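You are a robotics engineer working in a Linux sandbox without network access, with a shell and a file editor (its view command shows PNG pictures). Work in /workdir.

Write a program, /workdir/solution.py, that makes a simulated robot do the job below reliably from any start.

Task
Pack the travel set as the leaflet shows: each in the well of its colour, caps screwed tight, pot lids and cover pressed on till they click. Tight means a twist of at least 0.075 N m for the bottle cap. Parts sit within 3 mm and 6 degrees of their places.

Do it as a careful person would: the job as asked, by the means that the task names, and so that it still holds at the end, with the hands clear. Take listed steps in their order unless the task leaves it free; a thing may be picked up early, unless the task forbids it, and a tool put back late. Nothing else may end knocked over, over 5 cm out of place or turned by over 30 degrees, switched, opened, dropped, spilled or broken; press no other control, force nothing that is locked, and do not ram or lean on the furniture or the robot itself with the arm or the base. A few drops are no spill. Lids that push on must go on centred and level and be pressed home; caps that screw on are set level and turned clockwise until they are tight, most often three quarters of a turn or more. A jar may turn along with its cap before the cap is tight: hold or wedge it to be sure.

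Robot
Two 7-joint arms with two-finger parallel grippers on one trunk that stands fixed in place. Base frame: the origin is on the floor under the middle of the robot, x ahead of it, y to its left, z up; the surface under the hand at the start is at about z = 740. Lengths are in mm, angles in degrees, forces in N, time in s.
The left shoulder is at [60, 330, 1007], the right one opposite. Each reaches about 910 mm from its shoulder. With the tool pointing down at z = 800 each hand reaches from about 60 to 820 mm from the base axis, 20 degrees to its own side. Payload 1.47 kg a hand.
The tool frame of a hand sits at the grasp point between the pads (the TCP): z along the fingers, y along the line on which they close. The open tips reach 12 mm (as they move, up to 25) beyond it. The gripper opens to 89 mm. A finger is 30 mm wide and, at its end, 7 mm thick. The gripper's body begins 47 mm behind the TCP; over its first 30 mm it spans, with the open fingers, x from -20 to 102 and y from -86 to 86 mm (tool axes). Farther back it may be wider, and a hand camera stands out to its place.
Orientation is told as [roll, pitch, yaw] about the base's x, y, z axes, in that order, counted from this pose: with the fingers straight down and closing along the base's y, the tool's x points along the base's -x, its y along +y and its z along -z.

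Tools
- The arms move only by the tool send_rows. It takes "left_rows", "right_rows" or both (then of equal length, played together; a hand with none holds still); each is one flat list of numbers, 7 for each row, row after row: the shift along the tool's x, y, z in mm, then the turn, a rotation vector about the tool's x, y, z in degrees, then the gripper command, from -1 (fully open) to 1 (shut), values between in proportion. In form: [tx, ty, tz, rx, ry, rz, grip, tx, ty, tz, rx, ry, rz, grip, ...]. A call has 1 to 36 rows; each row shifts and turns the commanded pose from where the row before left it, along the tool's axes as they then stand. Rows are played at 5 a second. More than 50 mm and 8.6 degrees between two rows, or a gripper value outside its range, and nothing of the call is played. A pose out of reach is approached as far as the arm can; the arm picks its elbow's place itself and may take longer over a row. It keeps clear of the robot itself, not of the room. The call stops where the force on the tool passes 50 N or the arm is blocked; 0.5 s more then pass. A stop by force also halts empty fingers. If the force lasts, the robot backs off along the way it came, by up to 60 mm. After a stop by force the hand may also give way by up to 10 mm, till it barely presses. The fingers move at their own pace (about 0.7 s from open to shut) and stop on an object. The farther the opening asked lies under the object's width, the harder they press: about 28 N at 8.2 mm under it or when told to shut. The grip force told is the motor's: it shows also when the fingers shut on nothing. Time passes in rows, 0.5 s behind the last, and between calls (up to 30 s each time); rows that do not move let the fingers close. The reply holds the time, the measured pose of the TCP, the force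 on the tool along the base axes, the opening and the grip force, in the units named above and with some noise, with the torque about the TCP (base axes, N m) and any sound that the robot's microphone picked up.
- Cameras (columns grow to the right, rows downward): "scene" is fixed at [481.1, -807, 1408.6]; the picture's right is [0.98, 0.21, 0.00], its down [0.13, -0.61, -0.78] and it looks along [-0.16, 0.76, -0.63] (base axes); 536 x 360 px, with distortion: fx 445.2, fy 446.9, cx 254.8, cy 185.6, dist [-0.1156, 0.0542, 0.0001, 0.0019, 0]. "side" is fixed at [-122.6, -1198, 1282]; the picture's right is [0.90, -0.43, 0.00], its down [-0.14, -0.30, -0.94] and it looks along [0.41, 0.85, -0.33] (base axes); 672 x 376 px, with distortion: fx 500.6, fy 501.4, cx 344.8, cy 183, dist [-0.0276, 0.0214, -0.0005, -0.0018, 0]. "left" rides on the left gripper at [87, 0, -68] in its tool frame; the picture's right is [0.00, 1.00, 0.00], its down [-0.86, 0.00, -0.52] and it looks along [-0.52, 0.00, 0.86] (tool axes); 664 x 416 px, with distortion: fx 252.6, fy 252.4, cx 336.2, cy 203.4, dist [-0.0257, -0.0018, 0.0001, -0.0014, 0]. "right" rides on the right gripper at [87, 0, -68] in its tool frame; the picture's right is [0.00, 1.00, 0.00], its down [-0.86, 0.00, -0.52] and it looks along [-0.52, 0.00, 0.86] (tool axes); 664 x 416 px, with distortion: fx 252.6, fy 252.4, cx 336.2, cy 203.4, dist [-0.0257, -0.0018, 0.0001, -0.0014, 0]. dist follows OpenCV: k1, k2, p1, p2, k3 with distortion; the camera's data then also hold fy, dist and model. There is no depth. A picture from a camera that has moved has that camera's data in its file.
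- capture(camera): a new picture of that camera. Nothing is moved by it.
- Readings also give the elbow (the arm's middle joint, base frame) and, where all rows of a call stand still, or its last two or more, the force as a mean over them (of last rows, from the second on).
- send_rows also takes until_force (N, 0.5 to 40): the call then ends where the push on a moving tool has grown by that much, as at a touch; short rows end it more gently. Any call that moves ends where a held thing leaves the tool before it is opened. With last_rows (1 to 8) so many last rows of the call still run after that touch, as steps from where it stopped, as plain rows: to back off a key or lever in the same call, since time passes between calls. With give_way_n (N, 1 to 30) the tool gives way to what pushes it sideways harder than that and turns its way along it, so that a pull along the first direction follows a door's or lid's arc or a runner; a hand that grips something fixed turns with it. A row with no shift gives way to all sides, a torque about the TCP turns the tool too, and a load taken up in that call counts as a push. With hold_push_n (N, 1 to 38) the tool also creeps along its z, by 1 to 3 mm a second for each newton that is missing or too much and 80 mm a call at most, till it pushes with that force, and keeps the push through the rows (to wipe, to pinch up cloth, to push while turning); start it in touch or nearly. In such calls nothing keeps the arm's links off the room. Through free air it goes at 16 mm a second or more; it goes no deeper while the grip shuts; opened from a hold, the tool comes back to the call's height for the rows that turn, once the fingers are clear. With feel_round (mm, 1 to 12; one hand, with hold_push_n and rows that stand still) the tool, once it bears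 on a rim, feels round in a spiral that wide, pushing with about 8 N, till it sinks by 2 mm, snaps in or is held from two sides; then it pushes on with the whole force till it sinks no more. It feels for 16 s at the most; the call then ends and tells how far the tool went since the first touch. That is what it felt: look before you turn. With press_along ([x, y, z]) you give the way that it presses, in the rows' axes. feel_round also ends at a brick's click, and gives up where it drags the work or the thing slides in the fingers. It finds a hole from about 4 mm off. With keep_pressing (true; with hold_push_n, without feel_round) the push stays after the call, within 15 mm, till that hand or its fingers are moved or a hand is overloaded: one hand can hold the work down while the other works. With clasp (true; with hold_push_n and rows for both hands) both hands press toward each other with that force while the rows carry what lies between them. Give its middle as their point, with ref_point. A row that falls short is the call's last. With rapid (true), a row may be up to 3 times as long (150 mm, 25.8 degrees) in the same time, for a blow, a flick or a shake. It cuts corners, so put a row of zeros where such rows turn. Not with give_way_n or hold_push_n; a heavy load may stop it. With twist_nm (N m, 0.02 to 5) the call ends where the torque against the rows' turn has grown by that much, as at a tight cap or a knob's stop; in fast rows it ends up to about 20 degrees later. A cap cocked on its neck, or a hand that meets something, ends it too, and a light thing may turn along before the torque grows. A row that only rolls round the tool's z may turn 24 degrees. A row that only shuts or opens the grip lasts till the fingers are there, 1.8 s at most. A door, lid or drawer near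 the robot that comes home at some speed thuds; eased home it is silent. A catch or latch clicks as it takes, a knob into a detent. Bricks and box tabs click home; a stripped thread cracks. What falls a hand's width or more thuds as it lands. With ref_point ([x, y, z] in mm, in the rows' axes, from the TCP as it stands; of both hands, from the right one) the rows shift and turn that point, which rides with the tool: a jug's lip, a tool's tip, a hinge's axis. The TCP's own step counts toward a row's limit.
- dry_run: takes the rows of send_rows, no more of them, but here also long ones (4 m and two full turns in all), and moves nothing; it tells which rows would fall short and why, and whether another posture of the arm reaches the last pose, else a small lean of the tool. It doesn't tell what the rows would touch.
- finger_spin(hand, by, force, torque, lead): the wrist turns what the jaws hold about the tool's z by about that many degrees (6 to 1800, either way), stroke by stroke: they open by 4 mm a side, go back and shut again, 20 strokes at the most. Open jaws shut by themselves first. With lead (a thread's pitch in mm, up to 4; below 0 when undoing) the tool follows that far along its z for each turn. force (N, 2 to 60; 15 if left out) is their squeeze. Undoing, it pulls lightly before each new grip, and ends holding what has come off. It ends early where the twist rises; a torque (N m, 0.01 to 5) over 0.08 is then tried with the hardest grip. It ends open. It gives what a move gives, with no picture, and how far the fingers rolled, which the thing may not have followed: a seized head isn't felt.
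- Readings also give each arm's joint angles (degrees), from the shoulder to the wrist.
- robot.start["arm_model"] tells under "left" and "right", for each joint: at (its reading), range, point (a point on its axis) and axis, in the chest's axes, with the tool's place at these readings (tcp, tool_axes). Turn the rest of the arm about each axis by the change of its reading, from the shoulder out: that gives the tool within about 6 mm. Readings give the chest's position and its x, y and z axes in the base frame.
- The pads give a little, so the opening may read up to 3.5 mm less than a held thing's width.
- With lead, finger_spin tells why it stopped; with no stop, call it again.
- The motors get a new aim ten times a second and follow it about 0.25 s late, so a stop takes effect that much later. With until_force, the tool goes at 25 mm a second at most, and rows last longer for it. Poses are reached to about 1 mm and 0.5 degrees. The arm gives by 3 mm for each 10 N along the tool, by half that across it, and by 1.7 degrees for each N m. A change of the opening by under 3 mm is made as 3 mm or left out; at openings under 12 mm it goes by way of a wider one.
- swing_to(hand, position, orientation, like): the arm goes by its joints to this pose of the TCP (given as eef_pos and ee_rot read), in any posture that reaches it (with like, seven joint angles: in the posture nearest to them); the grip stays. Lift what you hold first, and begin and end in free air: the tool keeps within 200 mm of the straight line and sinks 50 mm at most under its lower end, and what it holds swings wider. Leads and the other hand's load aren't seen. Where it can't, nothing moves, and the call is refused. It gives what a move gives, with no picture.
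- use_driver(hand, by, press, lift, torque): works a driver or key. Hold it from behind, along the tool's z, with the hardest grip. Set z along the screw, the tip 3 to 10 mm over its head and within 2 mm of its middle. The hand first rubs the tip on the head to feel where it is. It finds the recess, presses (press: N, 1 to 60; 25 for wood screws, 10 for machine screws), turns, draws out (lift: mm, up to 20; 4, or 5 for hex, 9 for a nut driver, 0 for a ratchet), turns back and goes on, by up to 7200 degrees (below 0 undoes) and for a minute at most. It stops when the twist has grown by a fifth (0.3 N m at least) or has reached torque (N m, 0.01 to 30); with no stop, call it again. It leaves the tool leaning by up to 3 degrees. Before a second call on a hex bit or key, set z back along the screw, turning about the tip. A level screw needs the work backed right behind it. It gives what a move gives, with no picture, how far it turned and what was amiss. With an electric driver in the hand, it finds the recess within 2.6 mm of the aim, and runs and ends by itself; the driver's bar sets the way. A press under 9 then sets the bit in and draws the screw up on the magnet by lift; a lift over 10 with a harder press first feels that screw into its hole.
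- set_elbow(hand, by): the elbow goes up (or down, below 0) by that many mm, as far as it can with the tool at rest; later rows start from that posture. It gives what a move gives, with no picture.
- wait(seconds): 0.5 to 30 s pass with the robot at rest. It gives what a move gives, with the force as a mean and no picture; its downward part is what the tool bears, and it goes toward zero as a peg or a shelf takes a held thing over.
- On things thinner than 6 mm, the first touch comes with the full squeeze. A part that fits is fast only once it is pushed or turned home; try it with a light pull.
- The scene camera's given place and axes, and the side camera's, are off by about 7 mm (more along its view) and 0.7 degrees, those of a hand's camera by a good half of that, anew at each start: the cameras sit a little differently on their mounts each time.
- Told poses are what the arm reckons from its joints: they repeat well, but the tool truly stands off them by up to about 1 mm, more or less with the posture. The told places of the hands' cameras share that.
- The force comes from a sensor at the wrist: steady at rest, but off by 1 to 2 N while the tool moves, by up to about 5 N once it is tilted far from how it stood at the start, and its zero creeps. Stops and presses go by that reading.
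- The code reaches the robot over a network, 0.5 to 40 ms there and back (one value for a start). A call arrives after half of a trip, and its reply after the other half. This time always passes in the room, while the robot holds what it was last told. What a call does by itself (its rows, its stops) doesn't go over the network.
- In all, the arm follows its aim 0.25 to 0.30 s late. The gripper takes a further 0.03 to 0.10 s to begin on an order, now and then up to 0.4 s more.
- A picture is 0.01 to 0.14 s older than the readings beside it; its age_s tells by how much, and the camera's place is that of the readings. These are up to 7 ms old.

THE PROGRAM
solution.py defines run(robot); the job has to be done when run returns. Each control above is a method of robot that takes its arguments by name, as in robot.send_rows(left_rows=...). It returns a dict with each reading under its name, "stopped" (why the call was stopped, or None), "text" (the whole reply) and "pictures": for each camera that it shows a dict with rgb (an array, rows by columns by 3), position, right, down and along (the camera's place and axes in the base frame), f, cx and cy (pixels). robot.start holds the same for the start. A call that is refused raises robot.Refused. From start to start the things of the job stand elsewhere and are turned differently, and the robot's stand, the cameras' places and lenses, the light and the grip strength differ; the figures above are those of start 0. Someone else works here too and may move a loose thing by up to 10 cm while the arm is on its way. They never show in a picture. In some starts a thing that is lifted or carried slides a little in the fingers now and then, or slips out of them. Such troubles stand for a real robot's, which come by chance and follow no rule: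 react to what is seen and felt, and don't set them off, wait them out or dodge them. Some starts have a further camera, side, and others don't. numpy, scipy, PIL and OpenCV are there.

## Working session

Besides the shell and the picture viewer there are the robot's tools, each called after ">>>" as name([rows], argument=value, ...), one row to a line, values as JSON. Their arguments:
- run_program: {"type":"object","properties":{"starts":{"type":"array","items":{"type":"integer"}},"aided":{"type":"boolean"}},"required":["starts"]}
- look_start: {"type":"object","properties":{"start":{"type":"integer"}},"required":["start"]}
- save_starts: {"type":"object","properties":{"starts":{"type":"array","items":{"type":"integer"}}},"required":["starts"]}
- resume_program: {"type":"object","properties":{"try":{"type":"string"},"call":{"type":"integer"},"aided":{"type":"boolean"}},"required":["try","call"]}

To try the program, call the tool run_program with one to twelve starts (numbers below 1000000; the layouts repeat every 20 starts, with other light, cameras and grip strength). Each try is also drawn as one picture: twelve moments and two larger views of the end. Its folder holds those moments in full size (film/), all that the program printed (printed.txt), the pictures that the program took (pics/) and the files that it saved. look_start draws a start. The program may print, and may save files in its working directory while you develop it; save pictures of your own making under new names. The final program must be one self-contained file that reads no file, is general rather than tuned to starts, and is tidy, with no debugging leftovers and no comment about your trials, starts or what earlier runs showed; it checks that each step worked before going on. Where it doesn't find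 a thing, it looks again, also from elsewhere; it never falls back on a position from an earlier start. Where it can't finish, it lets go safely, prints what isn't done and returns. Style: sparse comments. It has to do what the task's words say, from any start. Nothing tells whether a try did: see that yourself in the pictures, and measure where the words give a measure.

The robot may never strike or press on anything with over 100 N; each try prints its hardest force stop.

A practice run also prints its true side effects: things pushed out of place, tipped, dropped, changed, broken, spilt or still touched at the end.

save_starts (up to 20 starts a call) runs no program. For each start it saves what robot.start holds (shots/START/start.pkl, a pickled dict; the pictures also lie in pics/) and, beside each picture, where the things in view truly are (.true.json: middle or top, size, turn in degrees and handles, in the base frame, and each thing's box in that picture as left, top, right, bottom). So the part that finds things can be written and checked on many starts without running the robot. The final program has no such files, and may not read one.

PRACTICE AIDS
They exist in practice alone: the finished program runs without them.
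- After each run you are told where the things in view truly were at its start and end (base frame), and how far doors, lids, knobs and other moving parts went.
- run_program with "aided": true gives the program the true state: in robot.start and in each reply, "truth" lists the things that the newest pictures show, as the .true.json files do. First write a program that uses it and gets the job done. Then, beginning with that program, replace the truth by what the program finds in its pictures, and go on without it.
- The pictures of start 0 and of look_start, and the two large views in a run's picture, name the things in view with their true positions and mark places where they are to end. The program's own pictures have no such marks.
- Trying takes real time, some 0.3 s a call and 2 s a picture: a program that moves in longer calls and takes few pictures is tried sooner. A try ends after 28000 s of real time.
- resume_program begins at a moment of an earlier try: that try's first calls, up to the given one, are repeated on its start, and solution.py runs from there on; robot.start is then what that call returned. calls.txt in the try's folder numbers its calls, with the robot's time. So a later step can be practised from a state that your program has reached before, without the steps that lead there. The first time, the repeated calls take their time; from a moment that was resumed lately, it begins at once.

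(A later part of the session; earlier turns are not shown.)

```bash
cd /workdir && cat src/b_vision.py
```

```text
# ---- shapes, each with its origin in the middle of its underside

def ring(radius, z, n=48):
    a = np.arange(n) * 2 * np.pi / n
    return np.c_[radius * np.cos(a), radius * np.sin(a), np.full(n, float(z))]


def drum(radius, low, high, edge=0.8):
    return np.vstack([ring(radius - edge, low), ring(radius, low + edge),
                      ring(radius, high - edge), ring(radius - edge, high)])


def box(xs, ys, zs):
    return np.array([[x, y, z] for x in xs for y in ys for z in zs], float)


def rounded_box(half_x, half_y, height, r):
    layers = []
    for a in np.radians([0, 30, 60, 90]):
        for z in (r - r * np.sin(a), height - r + r * np.sin(a)):
            points = ring(r * np.cos(a) + 0.01, z, 20)
            points[:, :2] += np.sign(points[:, :2].round(6)) * [half_x - r, half_y - r]
            layers.append(points)
    return np.vstack(layers)


@dataclass(eq=False)
class Shape:
    name: str
    pieces: list
    height: float
    width: float
    foil: float = 0.0

    @cached_property
    def skin(self):
        skins = list(self.pieces)
        for piece in self.pieces:
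            grid = box(*[np.linspace(a, b, int((b - a) / 4) + 2) for a, b in zip(piece.min(0), piece.max(0))])
            planes = ConvexHull(piece).equations
            depth = (grid @ planes[:, :3].T + planes[:, 3]).max(1)
            skins.append(grid[(depth < 0.1) & (depth > -2)])
        return np.vstack(skins)

    def middle(self, T):
        return apply(T, (0, 0, self.height / 2))

    def lowest(self, T):
        return apply(T, np.vstack(self.pieces))[:, 2].min()


BOTTLE = Shape("bottle", [rounded_box(15, 19, 56, 4), drum(8.75, 55, 68, 0.3)], 68, 38, 7.75)
POT = Shape("pot", [drum(18, 0, 27, 1.2), drum(15.5, 26, 35, 0.5)], 35, 36, 14.25)
CAP = Shape("cap", [drum(12.5, 0, 17)], 17, 25)
LID = Shape("lid", [drum(18, 0, 12)], 12, 36)
COVER = Shape("cover", [box((-115, 115), (-29, 29), (0, 81))], 81, 58)
CASE = Shape("case", [box((-115, 115), (-29, 29), (0, 24))], 24, 58)
BOARD = Shape("board", [box((-150, 150), (-145, 145), (0, 6))], 6, 290)
ROUND = (POT, CAP, LID)
WELL_PITCH = 42.8
WELL_FLOOR = 6.0
HUES = {"pink": 10, "yellow": 78, "green": 165, "blue": -115, "purple": -60}


def stacked(base, top, height):
    pieces = base.pieces + [piece + (0, 0, height) for piece in top.pieces]
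    return Shape(base.name, pieces, height + top.height, base.width)


def case_edges():
    """Points on the edges of the case's white top, with their normals away from the white."""
    def rectangle(a, b):
        along, across = np.arange(2.5 - a, a - 2.4, 3), np.arange(2.5 - b, b - 2.4, 3)
        rows = [[t, s * b, 0, s] for s in (-1, 1) for t in along] + [[s * a, t, s, 0] for s in (-1, 1) for t in across]
        return np.array(rows, float)

    edges = [rectangle(111.9, 25.9)]
    for i in range(-2, 3):
        circle = ring(1, 0, 36)[:, :2]
        well = np.c_[circle * 18.55, circle] if i % 2 else rectangle(15.6, 19.65)
        edges.append(well * [1, 1, -1, -1] + [i * WELL_PITCH, 0, 0, 0])
    edges = np.vstack(edges)
    return np.c_[edges[:, :2], np.full(len(edges), 24.0)], np.c_[edges[:, 2:], np.zeros(len(edges))]


CASE_POINTS, CASE_NORMALS = case_edges()


def hand_pieces(opening):
    """Convex pieces that enclose the fingers and their links, in the tool frame."""
    half, tip = opening / 2, tip_length(opening)
    pieces = []
    for s in (-1, 1):
        pieces.append(np.vstack([box((-15, 15), (s * half, s * (half + 7)), (tip,)),
                                 box((-15, 15), (s * half, s * (half + 13)), (tip - 9, tip - 45))]))
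        pieces.append(np.vstack([box((-18, 18), (s * half, s * (half + 22)), (tip - 38,)),
                                 box((-18, 18), (s * 8, s * (half + 45)), (tip - 72,))]))
    return pieces


# ---- pictures

class Camera:
    def __init__(self):
        self.mount = np.eye(4)
        self.white = np.ones(3, np.float32)


def sample(image, uv):
    uv = np.asarray(uv, np.float32)
    if not uv.size:
        return np.zeros(uv.shape[:-1] + image.shape[2:], image.dtype)
    grid = uv.reshape(len(uv), -1, 2)
    values = cv2.remap(image, grid, None, cv2.INTER_LINEAR, borderMode=cv2.BORDER_CONSTANT)
    return values.reshape(uv.shape[:-1] + image.shape[2:])


def chroma(rgb):
    r, g, b = np.moveaxis(rgb, -1, 0)
    return (r - g) / 2 ** 0.5, (r + g - 2 * b) / 6 ** 0.5


class View:
    def __init__(self, picture, camera, hand, opening):
        self.camera, self.raw = camera, np.asarray(picture["rgb"])
        self.told = pose(picture["position"])
        axes = np.stack([picture["right"], picture["down"], picture["along"]], 1)
        self.told[:3, :3] = Rotation.from_matrix(axes).as_matrix()
        self.focal = np.array([picture["f"], picture.get("fy", picture["f"])])
        self.centre = np.array([picture["cx"], picture["cy"]])
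        self.dist = picture.get("dist", np.zeros(5))
        self.hand, self.cache = hand, {}
        self.free = np.zeros(self.raw.shape[:2], np.uint8)
        self.free[3:-32, 3:-3] = 1
        for piece in hand_pieces(opening):
            self.paint(self.free, apply(hand, piece), 0, 5)

    @property
    def eye(self):
        return (self.told @ self.camera.mount)[:3, 3]

    def project(self, points, mount=None):
        T = self.told @ (self.camera.mount if mount is None else mount)
        q = (points - T[:3, 3]) @ T[:3, :3]
        depth = np.maximum(q[..., 2], 1)
        x, y = q[..., 0] / depth, q[..., 1] / depth
        k1, k2, p1, p2, k3 = self.dist
        r = np.minimum(x * x + y * y, 4)
        gain = 1 + r * (k1 + r * (k2 + r * k3))
        return np.stack([x * gain + 2 * p1 * x * y + p2 * (r + 2 * x * x),
                         y * gain + p1 * (r + 2 * y * y) + 2 * p2 * x * y], -1) * self.focal + self.centre

    def pixels_per_mm(self, point):
        return self.focal[0] / max((point - self.eye) @ self.told[:3, 2], 30)

    def paint(self, image, points, value, margin):
        hull = cv2.convexHull(np.clip(self.project(points), -5000, 5000).round().astype(np.int32))
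        cv2.fillConvexPoly(image, hull, value)
        cv2.polylines(image, [hull], True, value, margin)

    def clear_of(self, things, point=None):
        """Where the picture is hidden neither by the hand nor by those things that stand before a point."""
        free = self.free.copy()
        for shape, T in things:
            if point is None or norm(T[:2, 3] - self.eye[:2]) < norm(point[:2] - self.eye[:2]) or T[2, 3] > point[2]:
                for piece in shape.pieces:
                    self.paint(free, apply(T, piece), 0, 6)
        return free

    def layer(self, name):
        key = (name, *self.camera.white)
        if key not in self.cache:
            self.cache[key] = self.make_layer(name).astype(np.float32)
        return self.cache[key]

    def make_layer(self, name):
        rgb = self.raw / self.camera.white
        if name == "white":
            return rgb.min(2)
        if name == "light":
            return rgb.mean(2) + 8
        if name == "dark":
            return -np.minimum(self.layer("light"), 100)
        if name == "tint":
            return np.clip(rgb[..., 1] - rgb[..., 0] - 0.02 * self.layer("light"), -2, 12)
        if name == "glass":
            return 4 * self.layer("tint") + np.minimum(self.layer("light"), 75)
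        a, b = chroma(rgb)
        if name == "vivid":
            return np.hypot(a, b) / self.layer("light")
        c, s = np.cos(np.radians(HUES[name])), np.sin(np.radians(HUES[name]))
        return np.maximum(a * c + b * s - abs(b * c - a * s), 0)

    def share(self, colour):
        return np.clip((self.layer(colour) / self.layer("light") - 0.12) / 0.1, 0, 1)

    def outline(self, points, spacing=2.5):
        """Points along the outline of a convex piece, and the outward normals in the picture."""
        uv = self.project(points)
        order = cv2.convexHull(uv.astype(np.float32), returnPoints=False)[:, 0]
        order = np.r_[order, order[0]]
        run = np.r_[0, np.cumsum(norm(np.diff(uv[order], axis=0), axis=1))]
        stations = np.linspace(0, run[-1], int(np.clip(run[-1] / spacing, 16, 220)), endpoint=False)

        def at(s):
            return np.stack([np.interp(s % (run[-1] + 1e-9), run, points[order, i]) for i in range(3)], 1)

        tangent = unit(self.project(at(stations + 1)) - self.project(at(stations - 1)))
        return at(stations), np.c_[tangent[:, 1], -tangent[:, 0]], uv[order]

    def falling_edges(self, layer, uv, normals, reach, width=1):
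        """How far along each normal the layer falls most steeply, and by how much."""
        steps = np.arange(-reach - 1, reach + 1.01, 0.5)
        line = uv[:, None] + normals[:, None] * steps[None, :, None]
        side = np.c_[-normals[:, 1], normals[:, 0]][:, None]
        profile = np.mean([sample(self.layer(layer), line + side * k) for k in range(-width, width + 1)], 0)
        if width > 1:
            profile = cv2.GaussianBlur(profile, (int(reach) | 1, 1), 0)
        fall = profile[:, :-2] - profile[:, 2:]
        near = fall * (1 - 0.4 * (steps[1:-1] / reach) ** 2)
        k, i = np.clip(np.argmax(near, 1), 1, fall.shape[1] - 2), np.arange(len(uv))
        a, b, c = fall[i, k - 1], fall[i, k], fall[i, k + 1]
        return steps[k + 1] + 0.5 * np.clip((a - c) / np.minimum(2 * (a - 2 * b + c), -1e-6), -1, 1), b


@dataclass
class Edges:
    """Edges found in one view for points of a shape, out of all the points that should have shown."""
    view: View
    points: np.ndarray
    normals: np.ndarray
    found: np.ndarray
    expected: int

    def errors(self, T, mount=None):
        return np.sum(self.view.project(apply(T, self.points), mount) * self.normals, 1) - self.found


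def gather(view, T, world, normals, layer, reach, free, least, width=1, keep=None):
    uv = view.project(world)
    shown = sample(free, uv) > 0
    if keep is not None:
        shown &= keep(uv, normals)
    world, uv, normals = world[shown], uv[shown], normals[shown]
    offset, fall = view.falling_edges(layer, uv, normals, reach, width) if len(uv) else (np.zeros(0), np.zeros(0))
    good = (fall > least) & (abs(offset) < reach)
    good &= sample(free, uv + normals * offset[:, None]) > 0
    return Edges(view, apply(inv(T), world[good]), normals[good],
                 (np.sum(uv * normals, 1) + offset)[good], len(uv))


def top_edges(view, T, reach, free):
    world = apply(T, CASE_POINTS)
    uv = view.project(world)
    tangent = unit(view.project(world + np.cross(CASE_NORMALS, UP) @ T[:3, :3].T * 0.1) - uv)
    normals = np.c_[-tangent[:, 1], tangent[:, 0]]
    normals *= np.sign(np.sum((view.project(world + CASE_NORMALS @ T[:3, :3].T * 0.1) - uv) * normals, 1))[:, None]
    return [gather(view, T, world, normals, "white", reach, free, 8)]


def part_edges(view, shape, colour, T, reach, free, sunk=0):
    outlines = [view.outline(apply(T, piece)) for piece in shape.pieces]
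    share = view.share(colour)

    def not_behind_another(uv, normals):
        inside = uv - normals * 2
        return (sample(view.layer("vivid"), inside) < 0.25) | (sample(share, inside) > 0.3)

    sets = []
    for i, (world, normals, _) in enumerate(outlines):
        keep = np.ones(len(world), bool)
        for _, _, hull in outlines[:i] + outlines[i + 1:]:
            hull = hull.astype(np.float32)
            keep &= [cv2.pointPolygonTest(hull, tuple(p), True) < -1.5 for p in view.project(world)]
        heights = apply(inv(T), world)[:, 2]
        keep &= (heights > sunk - 1) & (heights < shape.height + (-2 if shape.foil else 1))
        sets.append(gather(view, T, world[keep], normals[keep], colour, reach, free, 2.0, keep=not_behind_another))
    lid = apply(T, (0, 0, shape.height))
    if shape.foil and unit(view.eye - lid) @ T[:3, 2] > 0.3:
        world, normals, _ = view.outline(apply(T, ring(shape.foil, shape.height)))
        sets.append(gather(view, T, world, normals, "white", reach, free, 8))
    return sets


def cover_edges(view, T, reach, free):
    world, normals, _ = view.outline(apply(T, COVER.pieces[0]), 4)
    inside = (view.project(world) - view.centre) / view.focal

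    def on_plain_ground(uv, normals):
        return sum(sample(view.layer("vivid"), uv + normals * k) > 0.25 for k in (-4, 0, 4)) == 0

    near = norm(inside, axis=1) < 1.6
    return [gather(view, T, world[near], normals[near], "glass" if reach < 7 else "tint", reach, free,
                   1.5 if reach < 7 else 0.2, 5, on_plain_ground)]


def board_edges(view, T, reach, free):
    world, normals, _ = view.outline(apply(T, BOARD.pieces[0]), 4)
    return [gather(view, T, world, normals, "dark", reach, free, 6)]


@dataclass
class Fit:
    T: np.ndarray
    score: float
    count: int

    @property
    def good(self):
        return self.score > 0.6 and self.count >= 25


def score_of(found):
    return found.score * min(found.count / 25, 1)


def fit(shape, colour, views, T, sigmas, reaches=(6, 3, 2), others=(), axes=None, riders=(), sunk=0):
    """Moves a shape till its edges lie on those in the views.

    The sigmas say how far it may shift along and turn about the axes (of the base, if none are given);
    the reaches are those of the search for edges in each round, in mm. Riders are parts that stand in
    the case; sunk is how much of a part is hidden in its well.
    """
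    middle = shape.middle(T)
    frame = pose(middle) if axes is None else np.block([[axes[:3, :3], middle[:, None]], [np.zeros(3), 1]])
    local = inv(frame) @ T
    views = [v for v in views if (middle - v.eye) @ v.told[:3, 2] > 40]
    carried = [(s, T @ R) for s, _, R in riders]
    masks = [v.clear_of([*others, *carried], None if shape is CASE else middle) for v in views]
    rider_masks = {v: [v.clear_of([*others, *carried[:i], *carried[i + 1:]], s.middle(R))
                       for i, (s, R) in enumerate(carried)] for v in views}

    def placed(x):
        moved = frame @ pose(x[:3], x[3:]) @ local
        if shape in ROUND:  # a spin about its axis would only slide its outline off the edges
            return pose(shape.middle(moved)) @ swing(T[:3, 2], moved[:3, 2]) @ shifted(T, -middle)
        return moved

    x, errors, expected = np.zeros(6), np.zeros(0), 0
    for reach in reaches:
        sets = []
        for view, free in zip(views, masks):
            pixels = float(np.clip(np.round(reach * view.pixels_per_mm(middle)), 2, 24))
            if shape is CASE:
                sets += top_edges(view, placed(x), pixels, free)
                for (rider, hue, R), mask in zip(riders, rider_masks[view]):
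                    for edges in part_edges(view, rider, hue, placed(x) @ R, pixels, mask, 22):
                        edges.points = apply(R, edges.points)
                        sets.append(edges)
            elif shape is BOARD:
                sets += board_edges(view, placed(x), pixels, free)
            elif shape is COVER:
                sets += cover_edges(view, placed(x), pixels + 1, free)
< truncated lines 357-379 >
...s in sets]),
                          [10, 10, 0.1, 0.02, 0.02, 5, 5, 5, 8, 1, 1, 1], reach / 3, 4, x)
    T, camera.mount = unpack(x)
    count = int(np.sum(abs(errors) < 1))
    return Fit(T, count / max(sum(s.expected for s in sets), 1), count)


def balance(camera, views, case):
    """Takes the case's top for white."""
    spots = apply(case, [[x, y, 24] for x in np.arange(-105, 106, 5) for y in (-23, 23)])
    values = []
    for view in views:
        uv = view.project(spots)
        values.append(sample(view.raw, uv)[sample(view.free, uv) > 0])
    values = np.vstack(values).astype(float)
    values = values[(values.max(1) < 250) & (values.min(1) > 0.7 * np.median(values))]
    if len(values) > 20:
        level = values.mean(1, keepdims=True)
        camera.white = (np.median(values / level, 0) * np.median(level) / 180).astype(np.float32)


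def well_colours(views, case):
    colours = []
    for i in range(-2, 3):
        spots = apply(case, box(i * WELL_PITCH + np.arange(-9, 10, 3), np.arange(-9, 10, 3), (WELL_FLOOR,)))
        colours.append(max(HUES, key=lambda c: sum(sample(v.share(c) * v.free, v.project(spots)).sum() for v in views)))
    return colours


# ---- searching the table

GRID_STEP = 3.0
GRID = np.stack(np.meshgrid(np.arange(170, 720, GRID_STEP), np.arange(-520, 460, GRID_STEP), indexing="ij"), -1)


def plan_view(views, image_of, heights):
    """For each spot of the table, the mean of what the views show at those heights over it."""
    total, seen = np.zeros(GRID.shape[:2], np.float32), np.zeros(GRID.shape[:2], np.float32)
    for view in views:
        image = (image_of(view) * view.free).astype(np.float32)
        for z in heights:
            uv = view.project(np.dstack([GRID, np.full(GRID.shape[:2], z)]))
            total += sample(image, uv)
            seen += sample(view.free.astype(np.float32), uv)
    return total / np.maximum(seen, 0.5), seen / len(heights)


def stamp(paint, yaw, half):
    """A template in the grid's scale; paint gives its value from the coordinates along and across."""
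    a = np.arange(-half, half + 1, GRID_STEP)
    x, y = np.meshgrid(a, a, indexing="ij")
    c, s = np.cos(np.radians(yaw)), np.sin(np.radians(yaw))
    return paint(x * c + y * s, y * c - x * s).astype(np.float32)


def matches(image, paint, count, half=135, yaws=range(-180, 0, 4)):
    """The places and yaws at which a template fits best, each apart from the others."""
    responses = [cv2.filter2D(image, -1, stamp(paint, yaw, half), borderType=cv2.BORDER_REPLICATE) for yaw in yaws]
    response, turn = np.max(responses, 0), np.argmax(responses, 0)
    for _ in range(count):
        i = np.unravel_index(np.argmax(response), response.shape)
        yield GRID[i], yaws[turn[i]]
        response[norm(GRID - GRID[i], axis=2) < 30] = -np.inf


def find_case(views):
    """Fits each view by itself, since cameras that aren't calibrated yet disagree."""
    def paint(u, v):
        top = (abs(u) < 112) & (abs(v) < 26)
        wells = top & (abs(wrap(u, WELL_PITCH)) < 16) & (abs(v) < 18)
        around = (abs(u) < 124) & (abs(v) < 38) & ~top
        return (top & ~wells) / np.sum(top & ~wells) - 0.5 * wells / wells.sum() - 0.5 * around / around.sum()

    def agreed(place, yaw):
        T = standing((*place, FLOOR), yaw)
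        fits = [fit(CASE, None, [view], T, [10, 10, 0.05, 0.01, 0.01, 5], (10, 6, 3, 2)) for view in views]
        best = sorted(fits, key=lambda found: found.count)[-3:]
        mean = np.mean([found.T for found in best], 0)
        count = sum(found.count for found in best)
        return Fit(standing(mean[:3, 3], yaw_of(mean)), count / len(CASE_POINTS) / 3, count)

    image, _ = plan_view(views, lambda v: v.layer("white") / np.percentile(v.layer("white"), 90), (FLOOR + 24,))
    return max((agreed(place, yaw) for place, yaw in matches(image, paint, 5)), key=score_of)


def find_board(views):
    def paint(u, v):
        out = np.maximum(abs(u) - 150, abs(v) - 145)
        return np.where(abs(out) < 12, np.sign(out), 0)

    image, _ = plan_view(views, lambda v: np.clip(v.layer("light"), 60, 95) - 78, (FLOOR,))
    place, yaw = next(matches(image, paint, 1, 240, range(-135, -45, 3)))
    return fit(BOARD, None, views, standing((*place, TABLE), yaw), [10, 10, 0.05, 0.01, 0.01, 5], (10, 6, 3))


def lying(shape, place, heading):
    """A shape on its side, its top pointing toward the heading."""
    return (pose(place, (0, 0, heading + 90)) @ pose((0, 0, shape.width / 2), (90, 0, 0))
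            @ pose((0, 0, -shape.height / 2)))


def turned_over(shape, T):
    return T @ pose((0, 0, shape.pieces[0][:, 2].max()), (180, 0, 0))


def find_cover(views):
    def paint(u, v):
        inside = (abs(u) < 115) & (abs(v) < 35)
        around = (abs(u) < 135) & (abs(v) < 65) & ~inside
        return inside / inside.sum() - 0.7 * around / around.sum()

    def glassy(view):
        return np.clip(view.layer("tint") / view.layer("light") * 20, -0.5, 1.5) * (view.layer("vivid") < 0.25)

    maps = [cv2.resize((glassy(v) - 0.6) * v.free * (v.layer("vivid") < 0.25), None, fx=0.25, fy=0.25,
                       interpolation=cv2.INTER_AREA).astype(np.float32) for v in views]

    def overlap(T):
        total = 0.0
        for view, image in zip(views, maps):
            mask = np.zeros(image.shape, np.uint8)
            corners = np.clip(view.project(apply(T, COVER.pieces[0])), -4000, 4000) * 4 - 6
            cv2.fillConvexPoly(mask, cv2.convexHull(corners.astype(np.int32)), 1, shift=4)
            total += float(np.sum(image * mask)) / view.pixels_per_mm(T[:3, 3]) ** 2
        return total

    def climb(T):
        for size in (16, 8, 4):
            for _ in range(8):
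                moves = [np.eye(4)] + [pose(d[:3] * size, (0, 0, d[3] * size / 3))
                                       for d in np.vstack([np.eye(4), -np.eye(4)]) if not d[2]]
                about = pose(COVER.middle(T))
                best = max((about @ move @ inv(about) @ T for move in moves), key=overlap)
                if np.allclose(best, T):
                    break
                T = best
        return T

    place, yaw = next(matches(plan_view(views, glassy, (FLOOR + 8, FLOOR + 50))[0], paint, 1))
    guesses = [standing((*place, FLOOR), yaw), lying(COVER, (*place, FLOOR), yaw + 90)]
    fits = [fit(COVER, None, views, climb(T), [15, 15, 0.5, 0.1, 0.1, 8], (12, 8, 5, 3)) for T in guesses]
    return max(fits, key=score_of)


def end_step(views, T, z):
    """How the tint changes across the long edges of one end of the cover: it drops where that end is open."""
    steps = []
    for view in views:
        within = np.zeros(view.free.shape, np.uint8)
        view.paint(within, apply(T, COVER.pieces[0]), 1, 1)
        within = cv2.erode(within, np.ones((5, 5), np.uint8)) & view.free & (view.layer("vivid") < 0.25)
        view.paint(within, apply(T, box((-115, 115), (-29, 29), (COVER.height - z,))), 0, 3)
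        tint = cv2.blur(view.layer("tint"), (3, 3))
        for y in (-29, 29):
            edge, middle = (view.project(apply(T, box(np.arange(-100, 101, 2), (k,), (z,)))) for k in (y, 0))
            across = unit(edge[-1] - edge[0])[::-1] * [1, -1]
            room = (middle - edge) @ across
            for k in (3, 5, 7):
                inside, outside = (edge + np.sign(room)[:, None] * across * s for s in (k, -k))
                shown = (abs(room) > 8) & (sample(within, inside) > 0) & (sample(within, outside) > 0)
                steps += list(sample(tint, inside[shown]) - sample(tint, outside[shown]))
    return np.median(steps) if len(steps) > 20 else -2.0 * (leaning(T) > 45)


def closed_end_up(views, T):
    """The cover's pose, turned over if its top is the open end."""
    return T if end_step(views, T, COVER.height) >= end_step(views, T, 0) else turned_over(COVER, T)


def part_spots(views, colour, shape, taken, ground=TABLE + 3):
    """The likeliest places of a part, away from the things that are known."""
    heights = ground + np.array([0.3, 0.7]) * (56 if shape is BOTTLE else shape.height)
    mean, seen = plan_view(views, lambda v: v.share(colour), heights)
    n = int(shape.width / GRID_STEP) | 1
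    inner = cv2.blur(mean, (n - 2, n - 2))
    score = (inner - cv2.blur(mean, (2 * n + 3, 2 * n + 3))) * (seen >= min(len(views), 2) - 0.2)
    for other, T in taken:
        cells = (apply(T, other.pieces[0])[:, 1::-1] - GRID[0, 0, ::-1]) / GRID_STEP
        footprint = np.zeros(score.shape, np.uint8)
        cv2.fillConvexPoly(footprint, cv2.convexHull(cells.round().astype(np.int32)), 1)
        score[cv2.dilate(footprint, None) > 0] = 0
    spots = []
    while len(spots) < 3 and score.max() > 0.12:
        i = np.unravel_index(np.argmax(score), score.shape)
        spots.append(GRID[i])
        score[norm(GRID - GRID[i], axis=2) < 25] = 0
    return spots


LEVEL = [8, 8, 0.03, 0.03, 0.03, 30]
FREE = [8, 8, 3, 25, 25, 30]
SEATED = [3, 3, 0.03, 0.03, 0.03, 3]
HOLLOW = 0.18


def past_edge(board, point):
    """How far a point lies outside the board, and the direction that leads out."""
    local = apply(inv(board), point)[:2]
    beyond = abs(local) - BOARD.pieces[0].max(0)[:2]
    side = np.argmax(beyond)
    return beyond[side], board[:3, side] * np.sign(local[side])


def resting(shape, T, board):
    """The ways in which an upright part can rest about there: on the board, on the table, or on the step between."""
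    middle, radius, half = shape.middle(T), shape.width / 2 - 1, shape.height / 2
    beyond, out = past_edge(board, middle)
    tilts = np.radians(np.arange(8, 32))
    overhangs = (FLOOR - TABLE) / np.tan(tilts) - radius * np.cos(tilts) + half * np.sin(tilts)
    tilt = np.interp(-beyond, -np.minimum.accumulate(overhangs), tilts)
    ways = {"board": (beyond < 4, FLOOR, UP),
            "step": (0 < beyond < radius + 6, TABLE + radius * np.sin(tilt), UP * np.cos(tilt) + out * np.sin(tilt)),
            "table": (beyond > radius - 4, TABLE, UP)}
    return {way: standing((*(middle - up * half)[:2], z), yaw_of(T), up)
            for way, (possible, z, up) in ways.items() if possible}


def settle(shape, colour, views, T, board, others=()):
    """Fits an upright part; it is taken to rest on the ground unless the views clearly say otherwise."""
    best = Fit(T, 0.0, 0)
    for way, rest in resting(shape, T, board).items():
        rough = fit(shape, colour, views, rest, LEVEL, (5, 3), others).T
        rest = resting(shape, rough, board).get(way)
        if rest is not None:
            best = max(best, fit(shape, colour, views, rest, LEVEL, (3, 2), others), key=score_of)
    if best.score < 0.8:
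        free = fit(shape, colour, views, best.T, FREE, (5, 4, 3, 2), others)
        best = free if free.score > best.score + 0.15 else best
    return best


def coloured(views, colour, points):
    """The share of the points that show the colour, as far as they are in view."""
    shown = [sample(v.share(colour), v.project(points))[sample(v.free, v.project(points)) > 0] for v in views]
    return np.mean(np.concatenate(shown)) if sum(map(len, shown)) > 20 else np.nan


def disc(radius, z):
    return np.vstack([ring(r, z, 24) for r in np.linspace(radius / 5, radius, 5)])


def unevenness(shape, views, T):
    """How unevenly lit the top face is, in the views that face it: over HOLLOW, it is a cap's or lid's inside."""
    face = apply(T, disc(shape.width / 2 - 2.5, shape.height))
    spreads = []
    for view in views:
        uv = view.project(face)
        if unit(view.eye - face[0]) @ T[:3, 2] > 0.45 and sample(view.free, uv).all():
            low, middle, high = np.percentile(sample(view.layer("light"), uv), (10, 50, 90))
            spreads.append((high - low) / middle)
    return np.median(spreads) if spreads else HOLLOW


def stands(shape, colour, views, T):
    if shape.foil:
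        return coloured(views, colour, apply(T, disc(0.7 * shape.foil, shape.height))) < 0.4
    return unevenness(shape, views, T) < HOLLOW


def right_way_round(shape, colour, views, T):
    """Tells the two ends of a part apart: by its neck, or by its hollow."""
    def likeness(guess):
        if shape is BOTTLE:
            return fit(shape, colour, views, guess, SEATED, (3, 2)).count
        return -unevenness(shape, views, guess)

    return T if shape is POT else max((T, turned_over(shape, T)), key=likeness)


def fallen(shape, colour, views, spot, ground, others=()):
    """Fits a part that may rest on any side."""
    guesses = [lying(shape, (*spot, ground), heading) for heading in range(0, 360 if shape is POT else 180, 30)]
    upright = standing((*spot, ground))
    if shape is BOTTLE:
        guesses = [T @ pose((0, 0, 6)) for T in guesses]
        guesses += [shifted(T @ pose(turn=(0, 0, 90)), (0, 0, -4)) for T in guesses]
        guesses += [upright @ pose(turn=(0, 0, yaw)) for yaw in (45, 90, 135)]
    guesses += [upright] + [shifted(turned_over(POT, upright), (0, 0, 8))] * (shape is POT)

    def likeliest(poses, sigmas=LEVEL):
        fits = sorted((fit(shape, colour, views, T, sigmas, (9, 6, 3), others) for T in poses), key=score_of)
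        return [right_way_round(shape, colour, views, found.T) for found in fits[-3:]]

    rough = likeliest(guesses)
    if shape is BOTTLE:
        rough = likeliest(shifted(end, T[:3, 2] * [by, by, 0]) for T in rough for by in (-14, 0, 14)
                          for end in (T, turned_over(shape, T)))
    found = max((fit(shape, colour, views, T, LEVEL, (4, 3, 2), others) for T in rough), key=score_of)
    if found.score < 0.8:
        tipped = [turned_about(T, shape.middle(T), unit(np.cross(T[:3, 2], UP) + T[:3, 0] / 1000) * angle)
                  for T in rough for angle in (-35, 0, 35)]
        tipped = likeliest(tipped, FREE)
        free = max((fit(shape, colour, views, T, FREE, (5, 3, 2), others) for T in tipped), key=score_of)
        if free.score > found.score + 0.1 and shape.lowest(free.T) > TABLE - 2:
            found = free
    found.T = right_way_round(shape, colour, views, found.T)
    return found


def find_part(views, shape, colour, taken, board):
    best, spots = Fit(np.eye(4), 0.0, 0), part_spots(views, colour, shape, taken)
    for spot in spots:
        guesses = [standing((*spot, TABLE + 3), yaw) for yaw in ((0, 45, 90, 135) if shape is BOTTLE else (0,))]
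        rough = max((fit(shape, colour, views, T, [8, 8, 2, 0.3, 0.3, 30], (7, 5, 3)) for T in guesses), key=score_of)
        best = max(best, settle(shape, colour, views, rough.T, board), key=score_of)
        if best.score > 0.75:
            break
    if best.good and stands(shape, colour, views, best.T):
        return best
    best.T = right_way_round(shape, colour, views, best.T)
    best.score *= shape in (CAP, LID)
    for spot in spots:
        ground = FLOOR if past_edge(board, (*spot, FLOOR))[0] < 0 else TABLE
        best = max(best, fallen(shape, colour, views, spot, ground, taken), key=score_of)
    return best
```

```bash
cd /workdir && cat src/a_geo.py && cat v35.py && wc -l src/*
```

```text
"""Packs the travel set: bottles, caps, pots, lids and cover, seen through the hand cameras."""
import itertools
from dataclasses import dataclass
from functools import cached_property

import cv2
import numpy as np
from numpy.linalg import inv, norm
from scipy.spatial import ConvexHull, cKDTree
from scipy.spatial.transform import Rotation

UP = np.array([0.0, 0.0, 1.0])
TABLE = 740.0
FLOOR = TABLE + 6.0
WIDEST = 88.8


# ---- geometry

def pose(place=(0, 0, 0), turn=(0, 0, 0)):
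    T = np.eye(4)
    T[:3, :3] = cv2.Rodrigues(np.radians(np.asarray(turn, float)))[0]
    T[:3, 3] = place
    return T


def apply(T, points):
    return np.asarray(points, float) @ T[:3, :3].T + T[:3, 3]


def turn_of(T):
    return Rotation.from_matrix(T[:3, :3]).as_rotvec(degrees=True)


def unit(v):
    return v / (norm(v, axis=-1, keepdims=True) + 1e-12)


def wrap(angle, period=360):
    return (angle + period / 2) % period - period / 2


def between(a, b):
    return np.degrees(np.arctan2(norm(np.cross(a, b)), np.dot(a, b)))


def swing(a, b):
    """The shortest turn that takes direction a to b."""
    return pose(turn=unit(np.cross(a, b)) * between(a, b))


def standing(place, yaw=0.0, up=UP):
    return pose(place) @ swing(UP, up) @ pose(turn=(0, 0, yaw))


def yaw_of(T):
    level = swing(T[:3, 2], UP) @ T
    return np.degrees(np.arctan2(level[1, 0], level[0, 0]))


def leaning(T):
    return between(T[:3, 2], UP)


def frame_of(place, y, z):
    T = pose(place)
    T[:3, :3] = np.stack([np.cross(y, z), y, z], 1)
    return T


def shifted(T, by):
    return pose(by) @ T


def turned_about(T, point, turn):
    return pose(point, turn) @ shifted(T, -point)


def raised(T, z):
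    return shifted(T, (0, 0, z - T[2, 3]))


FLIP = np.diag([-1.0, 1.0, -1.0, 1.0])


def tool(place, yaw=0.0, up=UP):
    """A tool pose whose fingers point against up."""
    return standing(place, yaw, up) @ FLIP


def tip_length(opening):
    """How far the finger tips reach beyond the TCP; the fingers swing on 55 mm links."""
    return np.sqrt(55 ** 2 - (opening / 2 - 8.9) ** 2) - 30.0


def solve(residuals, sigmas, scale, rounds=3, x=None):
    """Robust Gauss-Newton fit with a prior of zero on each unknown."""
    sigmas = np.asarray(sigmas, float)
    x = np.zeros(len(sigmas)) if x is None else x
    for i in range(rounds):
        r = residuals(x)
        J = np.stack([(residuals(x + e) - r) / 1e-3 for e in np.eye(len(x)) * 1e-3], 1)
        w = (1 + (r / scale) ** 2) ** (-2.0 if i else -1.0)
        x = x - np.linalg.solve(J.T @ (J * w[:, None]) + np.diag(sigmas ** -2), J.T @ (w * r) + x / sigmas ** 2)
    return x, residuals(x)
from off import *
import lib, sys
from multiprocessing import Pool
def one(a):
    run,noise,seed=a; rng=np.random.default_rng(seed)
    cams={'left':Camera(),'right':Camera()}
    fs=sorted(glob.glob(f'runs/{run}/pics/0[0-5]*_left.png')+glob.glob(f'runs/{run}/pics/0[0-5]*_right.png'))
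    vs=[mkview(f,cams) for f in fs[:16]]
    for s,c in cams.items():
        E=pose(rng.normal(size=3)*3*noise,rng.normal(size=3)*.35*noise)
        for v in vs:
            if v.side==s: v.told=v.told@E
    t=truth(int(run.split('start')[1])%20); t=[x for x in t if x['name']=='travel case'][0]
    t0=time.time(); f=find_case(vs[:8]); dt=time.time()-t0
    e=norm(f.T[:2,3]-t['centre'][:2]); sc=[];er=[];mo=[]
    for s,c in cams.items():
        g=calibrate(c,[v for v in vs if v.side==s],f.T); sc.append(g.score); er.append(norm(g.T[:2,3]-t['centre'][:2])); mo.append(norm(c.mount[:3,3]))
    balance(c,vs,g.T)
    return run,np.round([f.score,e,min(sc),max(er),max(mo),dt],2)
if __name__=='__main__':
    runs=[os.path.basename(d) for r in ('029','042','043','044','049') for d in sorted(glob.glob(f'runs/{r}_*'))]
    noise=float(sys.argv[1])
    with Pool(2) as p: R=p.map(one,[(r,noise,i) for i,r in enumerate(runs)],1)
    A=np.array([r[1] for r in R]); np.set_printoptions(suppress=True)
    print(len(A),'score err calscore calerr mount dt\n',A.min(0),np.median(A,0),A.max(0))
    for r,a in R:
        if a[0]<.4 or a[2]<.8 or a[3]>2.5: print(r,a)
  105 src/a_geo.py
  692 src/b_vision.py
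  218 src/c_arm.py
  743 src/d_job.py
 1758 total
```

```bash
cd /workdir && sed -n 350,385p src/b_vision.py && cat src/c_arm.py
```

```text
                        edges.points = apply(R, edges.points)
                        sets.append(edges)
            elif shape is BOARD:
                sets += board_edges(view, placed(x), pixels, free)
            elif shape is COVER:
                sets += cover_edges(view, placed(x), pixels + 1, free)
            else:
                sets += part_edges(view, shape, colour, placed(x), pixels, free, sunk)
        expected = sum(s.expected for s in sets)
        sets = [s for s in sets if len(s.found)]
        if sum(len(s.found) for s in sets) < 8:
            return Fit(T, 0.0, 0)
        x, errors = solve(lambda y: np.concatenate([s.errors(placed(y)) for s in sets]),
                          sigmas, max(reach / 2, 1.0), x=x)
    count = int(np.sum(abs(errors) < 1.3))
    return Fit(placed(x), count / expected, count)


def calibrate(camera, views, case):
    """Finds how the camera really sits on its mount, from views of the case. Gives the case's pose."""
    x = np.zeros(12)

    def unpack(y):
        return case @ pose(y[:3], y[3:6]), pose(y[6:9], y[9:])

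    for reach in (10, 6, 3, 2):
        T, camera.mount = unpack(x)
        sets = [s for v in views for s in top_edges(v, T, reach, v.free)]
        x, errors = solve(lambda y: np.concatenate([s.errors(*unpack(y)) for s in sets]),
                          [10, 10, 0.1, 0.02, 0.02, 5, 5, 5, 8, 1, 1, 1], reach / 3, 4, x)
    T, camera.mount = unpack(x)
    count = int(np.sum(abs(errors) < 1))
    return Fit(T, count / max(sum(s.expected for s in sets), 1), count)


def balance(camera, views, case):


# ---- arms

CLEAR = FLOOR + 100
BODY = np.vstack([box((-37, 105), (-55, 55), (-47,)), box((-62,), (-20, 20), (-72,))])
PITCHES = (-35, 55)  # how far a hand near the table may lean, with its camera down and up


class Trouble(Exception):
    """A step didn't work; it may be tried again after a new look."""


class Arm:
    def __init__(self, robot, side):
        self.robot, self.side = robot, side
        self.sign = 1 if side == "left" else -1
        self.shoulder = np.array([60.0, 330.0 * self.sign])
        self.camera = Camera()
        self.opening = WIDEST
        self.part = None
        self.in_hand = self.seen_in_hand = self.held_width = None
        self.droop = 0.0  # how much lower than reckoned its load may hang
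        self.sounds = []
        self.read(robot.start)
        self.aim = self.at

    def read(self, reply):
        self.at = pose(reply[self.side + "_eef_pos"])
        self.at[:3, :3] = Rotation.from_euler("xyz", reply[self.side + "_ee_rot"], degrees=True).as_matrix()
        self.at = self.at @ FLIP
        self.width = reply[self.side + "_grip_width"]
        self.force = np.array(reply[self.side + "_contact_force"])
        self.moment = np.array(reply[self.side + "_moment"])
        self.wrist = reply[self.side + "_joint angles"][6]
        self.sounds += [line for line in reply.get("text", "").splitlines() if line.startswith("heard")]

    def clicked(self):
        return any("snap" in sound or "click" in sound for sound in self.sounds)

    def neutral(self, T):
        """The yaw at which the wrist is in the middle of its range."""
        d = T[:2, 3] - self.shoulder
        return np.degrees(np.arctan2(d[1], d[0])) + 180 * self.sign

    def wrist_at(self, T):
        return wrap(yaw_of(T @ FLIP) - self.neutral(T))

    def path(self, targets, step=45.0, turn=8.0):
        """Poses along straight lines; the hand turns the way round that its wrist allows."""
        poses, A = [], self.aim
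        now = self.neutral(A) + self.sign * self.wrist
        yaw = now + wrap(yaw_of(A @ FLIP) - now)
        for B in targets:
            by = self.neutral(B) + self.wrist_at(B) - yaw
            if abs(wrap(by)) < 20:
                by = wrap(by)
            for n in itertools.count(int(max(norm(B[:3, 3] - A[:3, 3]) / step, abs(by) / turn)) + 1):
                mixes = [(A + (B - A) * s, yaw + by * s) for s in np.arange(1, n + 1) / n]
                leg = [tool(mix[:3, 3], angle, -unit(mix[:3, 2])) for mix, angle in mixes]
                if all(norm(turn_of(inv(P) @ Q)) < turn for P, Q in zip([A] + leg, leg)):
                    break
            poses += leg
            A, yaw = B, yaw + by
        return poses

    def row(self, shift=(0, 0, 0), turn=(0, 0, 0)):
        return [*shift, *turn, float(np.clip(1 - 2 * self.opening / WIDEST, -1, 1))]

    def rows(self, poses):
        steps = [inv(A) @ B for A, B in zip([self.aim] + poses, poses)]
        return [self.row(D[:3, 3], turn_of(D)) for D in steps]

    def send(self, rows, **options):
        """Plays rows, and tells why they were stopped, if they were."""
        for i in range(0, len(rows), 36):
            reply = self.robot.send_rows(**{self.side + "_rows": np.ravel(rows[i:i + 36]).tolist()}, **options)
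            self.read(reply)
            for row in rows[i:i + 36]:
                self.aim = self.aim @ pose(row[:3], row[3:6])
            if reply["stopped"]:
                self.aim = self.at
            if self.part and (self.width < self.held_width - 5 or "left the tool" in (reply["stopped"] or "")):
                part, self.part = self.part, None
                part.T = None
                raise Trouble(f"the {part} slipped out of the fingers")
            if reply["stopped"]:
                return reply["stopped"]
        return None

    def reaches(self, targets):
        rows = self.rows(self.path(targets, 150, 30))
        reply = self.robot.dry_run(**{self.side + "_rows": np.ravel(rows[:36]).tolist()})
        return "fall short" not in reply["text"]

    def error(self, T):
        return norm(T[:3, 3] - self.at[:3, 3]), norm(turn_of(inv(self.at) @ T))

    def move(self, *targets, step=45.0, within=2.0):
        """Goes through free air."""
        for _ in range(3):
            stopped = self.send(self.rows(self.path(targets, step)) + [self.row()])
            targets = targets[-1:]
            shift, turn = self.error(targets[0])
            if shift > 2 or turn > 1:
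                self.aim = self.at
            if shift < within and turn < 0.6 * within:
                return
            if stopped and norm(self.force) > 5:
                raise Trouble(f"the {self.side} arm was stopped on its way")
        if shift > within + 2 or turn > within + 1:
            raise Trouble(f"the {self.side} arm can't reach its place")

    def feel(self, T, free, beyond=0.0, step=2.5, way=None):
        """Comes down on T along the fingers, slowly over the last free mm, and goes on till it touches.

        The joints have some play, so the aim is corrected on the way. Tells how much of the way was left.
        """
        way, bias = T[:3, 2] if way is None else way, np.zeros(3)
        for height in (free + 10, free + 6, free + 3, free):
            rows = self.rows(self.path([shifted(T, bias - way * height)], 25))
            stopped = self.send(rows + [self.row()], **({"until_force": 7} if len(rows) > 1 else {}))
            off = (self.at - T)[:3, 3]
            aside = off - way * (off @ way)
            if norm(aside) > 4 or off @ way < -height - 4:
                if stopped or height < free + 5:
                    raise Trouble(f"the {self.side} arm was stopped on its way")
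                self.aim = self.at
            elif norm(aside) > 0.3:
                bias -= 0.6 * aside
        self.send(self.rows(self.path([shifted(T, bias + way * beyond)], step)), until_force=3.5)
        return (T - self.at)[:3, 3] @ way

    def grip(self, opening):
        self.opening = min(opening, WIDEST)
        self.send([self.row()])

    def take(self, part, width):
        self.grip(0)
        if abs(self.width - width + 1) > 4:
            raise Trouble(f"the fingers missed the {part}")
        self.part, self.held_width, part.arm = part, self.width, self
        self.droop = part.shape.height / 4
        self.in_hand = inv(self.at) @ part.T
        self.in_hand[1, 3] -= part.shape.middle(self.in_hand)[1]

    def release(self, margin=5):
        if self.part:
            self.part.T = self.at @ self.in_hand
        self.part = None
        self.grip(self.width + 2 * margin)

    def relax(self):
        """Takes the push off the tool."""
        for _ in range(5):
            if self.force[2] < 1.5:
                break
            self.send([self.row((0, 0, -0.4 * self.force[2] - 0.3)), self.row(), self.row()])
        self.aim = self.at

    def over(self, T):
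        """The pose over T at which the hand and its load are above everything on the table."""
        lowest = apply(T, np.vstack([*hand_pieces(self.width), BODY]))[:, 2].min()
        if self.part:
            lowest = min(lowest, self.part.shape.lowest(T @ self.in_hand) - self.droop)
        return shifted(T, (0, 0, max(CLEAR - lowest, 0)))

    def route(self, T):
        return [self.over(self.aim), self.over(T)]

    def travel(self, T, within=2.0):
        self.move(*self.route(T), within=within)

    def rise(self):
        self.move(self.over(self.aim), step=25, within=5)

    def park(self):
        rest = tool((310, 480 * self.sign, 1020), 200 * self.sign)
        if self.error(rest)[0] > 20:
            self.travel(rest, 10)

    def view(self, reply):
        return View(reply["pictures"][self.side], self.camera, self.at, self.width)

    def look(self):
        reply = self.robot.capture(camera=self.side)
        return self.view(reply)

    def look_from(self, T):
        """A view from there, in a list; the list is empty where the arm can't go there."""
        if not self.reaches(self.route(T)):
            return []
        self.travel(T, 12)
        return [self.look()]


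def hand_gap(hand, opening, points):
    """How far the hand stays from the points."""
    half, tip = opening / 2, tip_length(opening)
    p = apply(inv(hand), points[norm(points - hand[:3, 3], axis=1) < 220])
    blocks = [(-15, 15, half + 7, tip), (-15, 15, half + 13, tip - 8), (-20, 20, half + 25, tip - 36),
              (-20, 20, half + 43, tip - 52), (-37, 105, 55, -47), (-62, 0, 20, -72)]
    gap = 50.0
    for back, front, side, end in blocks:
        out = np.c_[np.maximum(back - p[:, 0], p[:, 0] - front), abs(p[:, 1]) - side, p[:, 2] - end]
        gap = min(gap, np.min(norm(np.maximum(out, 0), axis=1) + np.minimum(out.max(1), 0), initial=gap))
    return gap


def resting_pitch(in_hand):
    """How the hand must lean to set down what it holds, and how many quarter turns from upright that then is."""
    up = in_hand[:3, 2]
    if abs(up[1]) > 0.7:
        return 0.0, 1
    for quarters in (0, 1, -1, 2):
        pitch = wrap(np.degrees(np.arctan2(up[0], -up[2])) + 90 * quarters)
        if PITCHES[0] - 8 < pitch < PITCHES[1] + 8:
            return np.clip(pitch, *PITCHES), abs(quarters)
```

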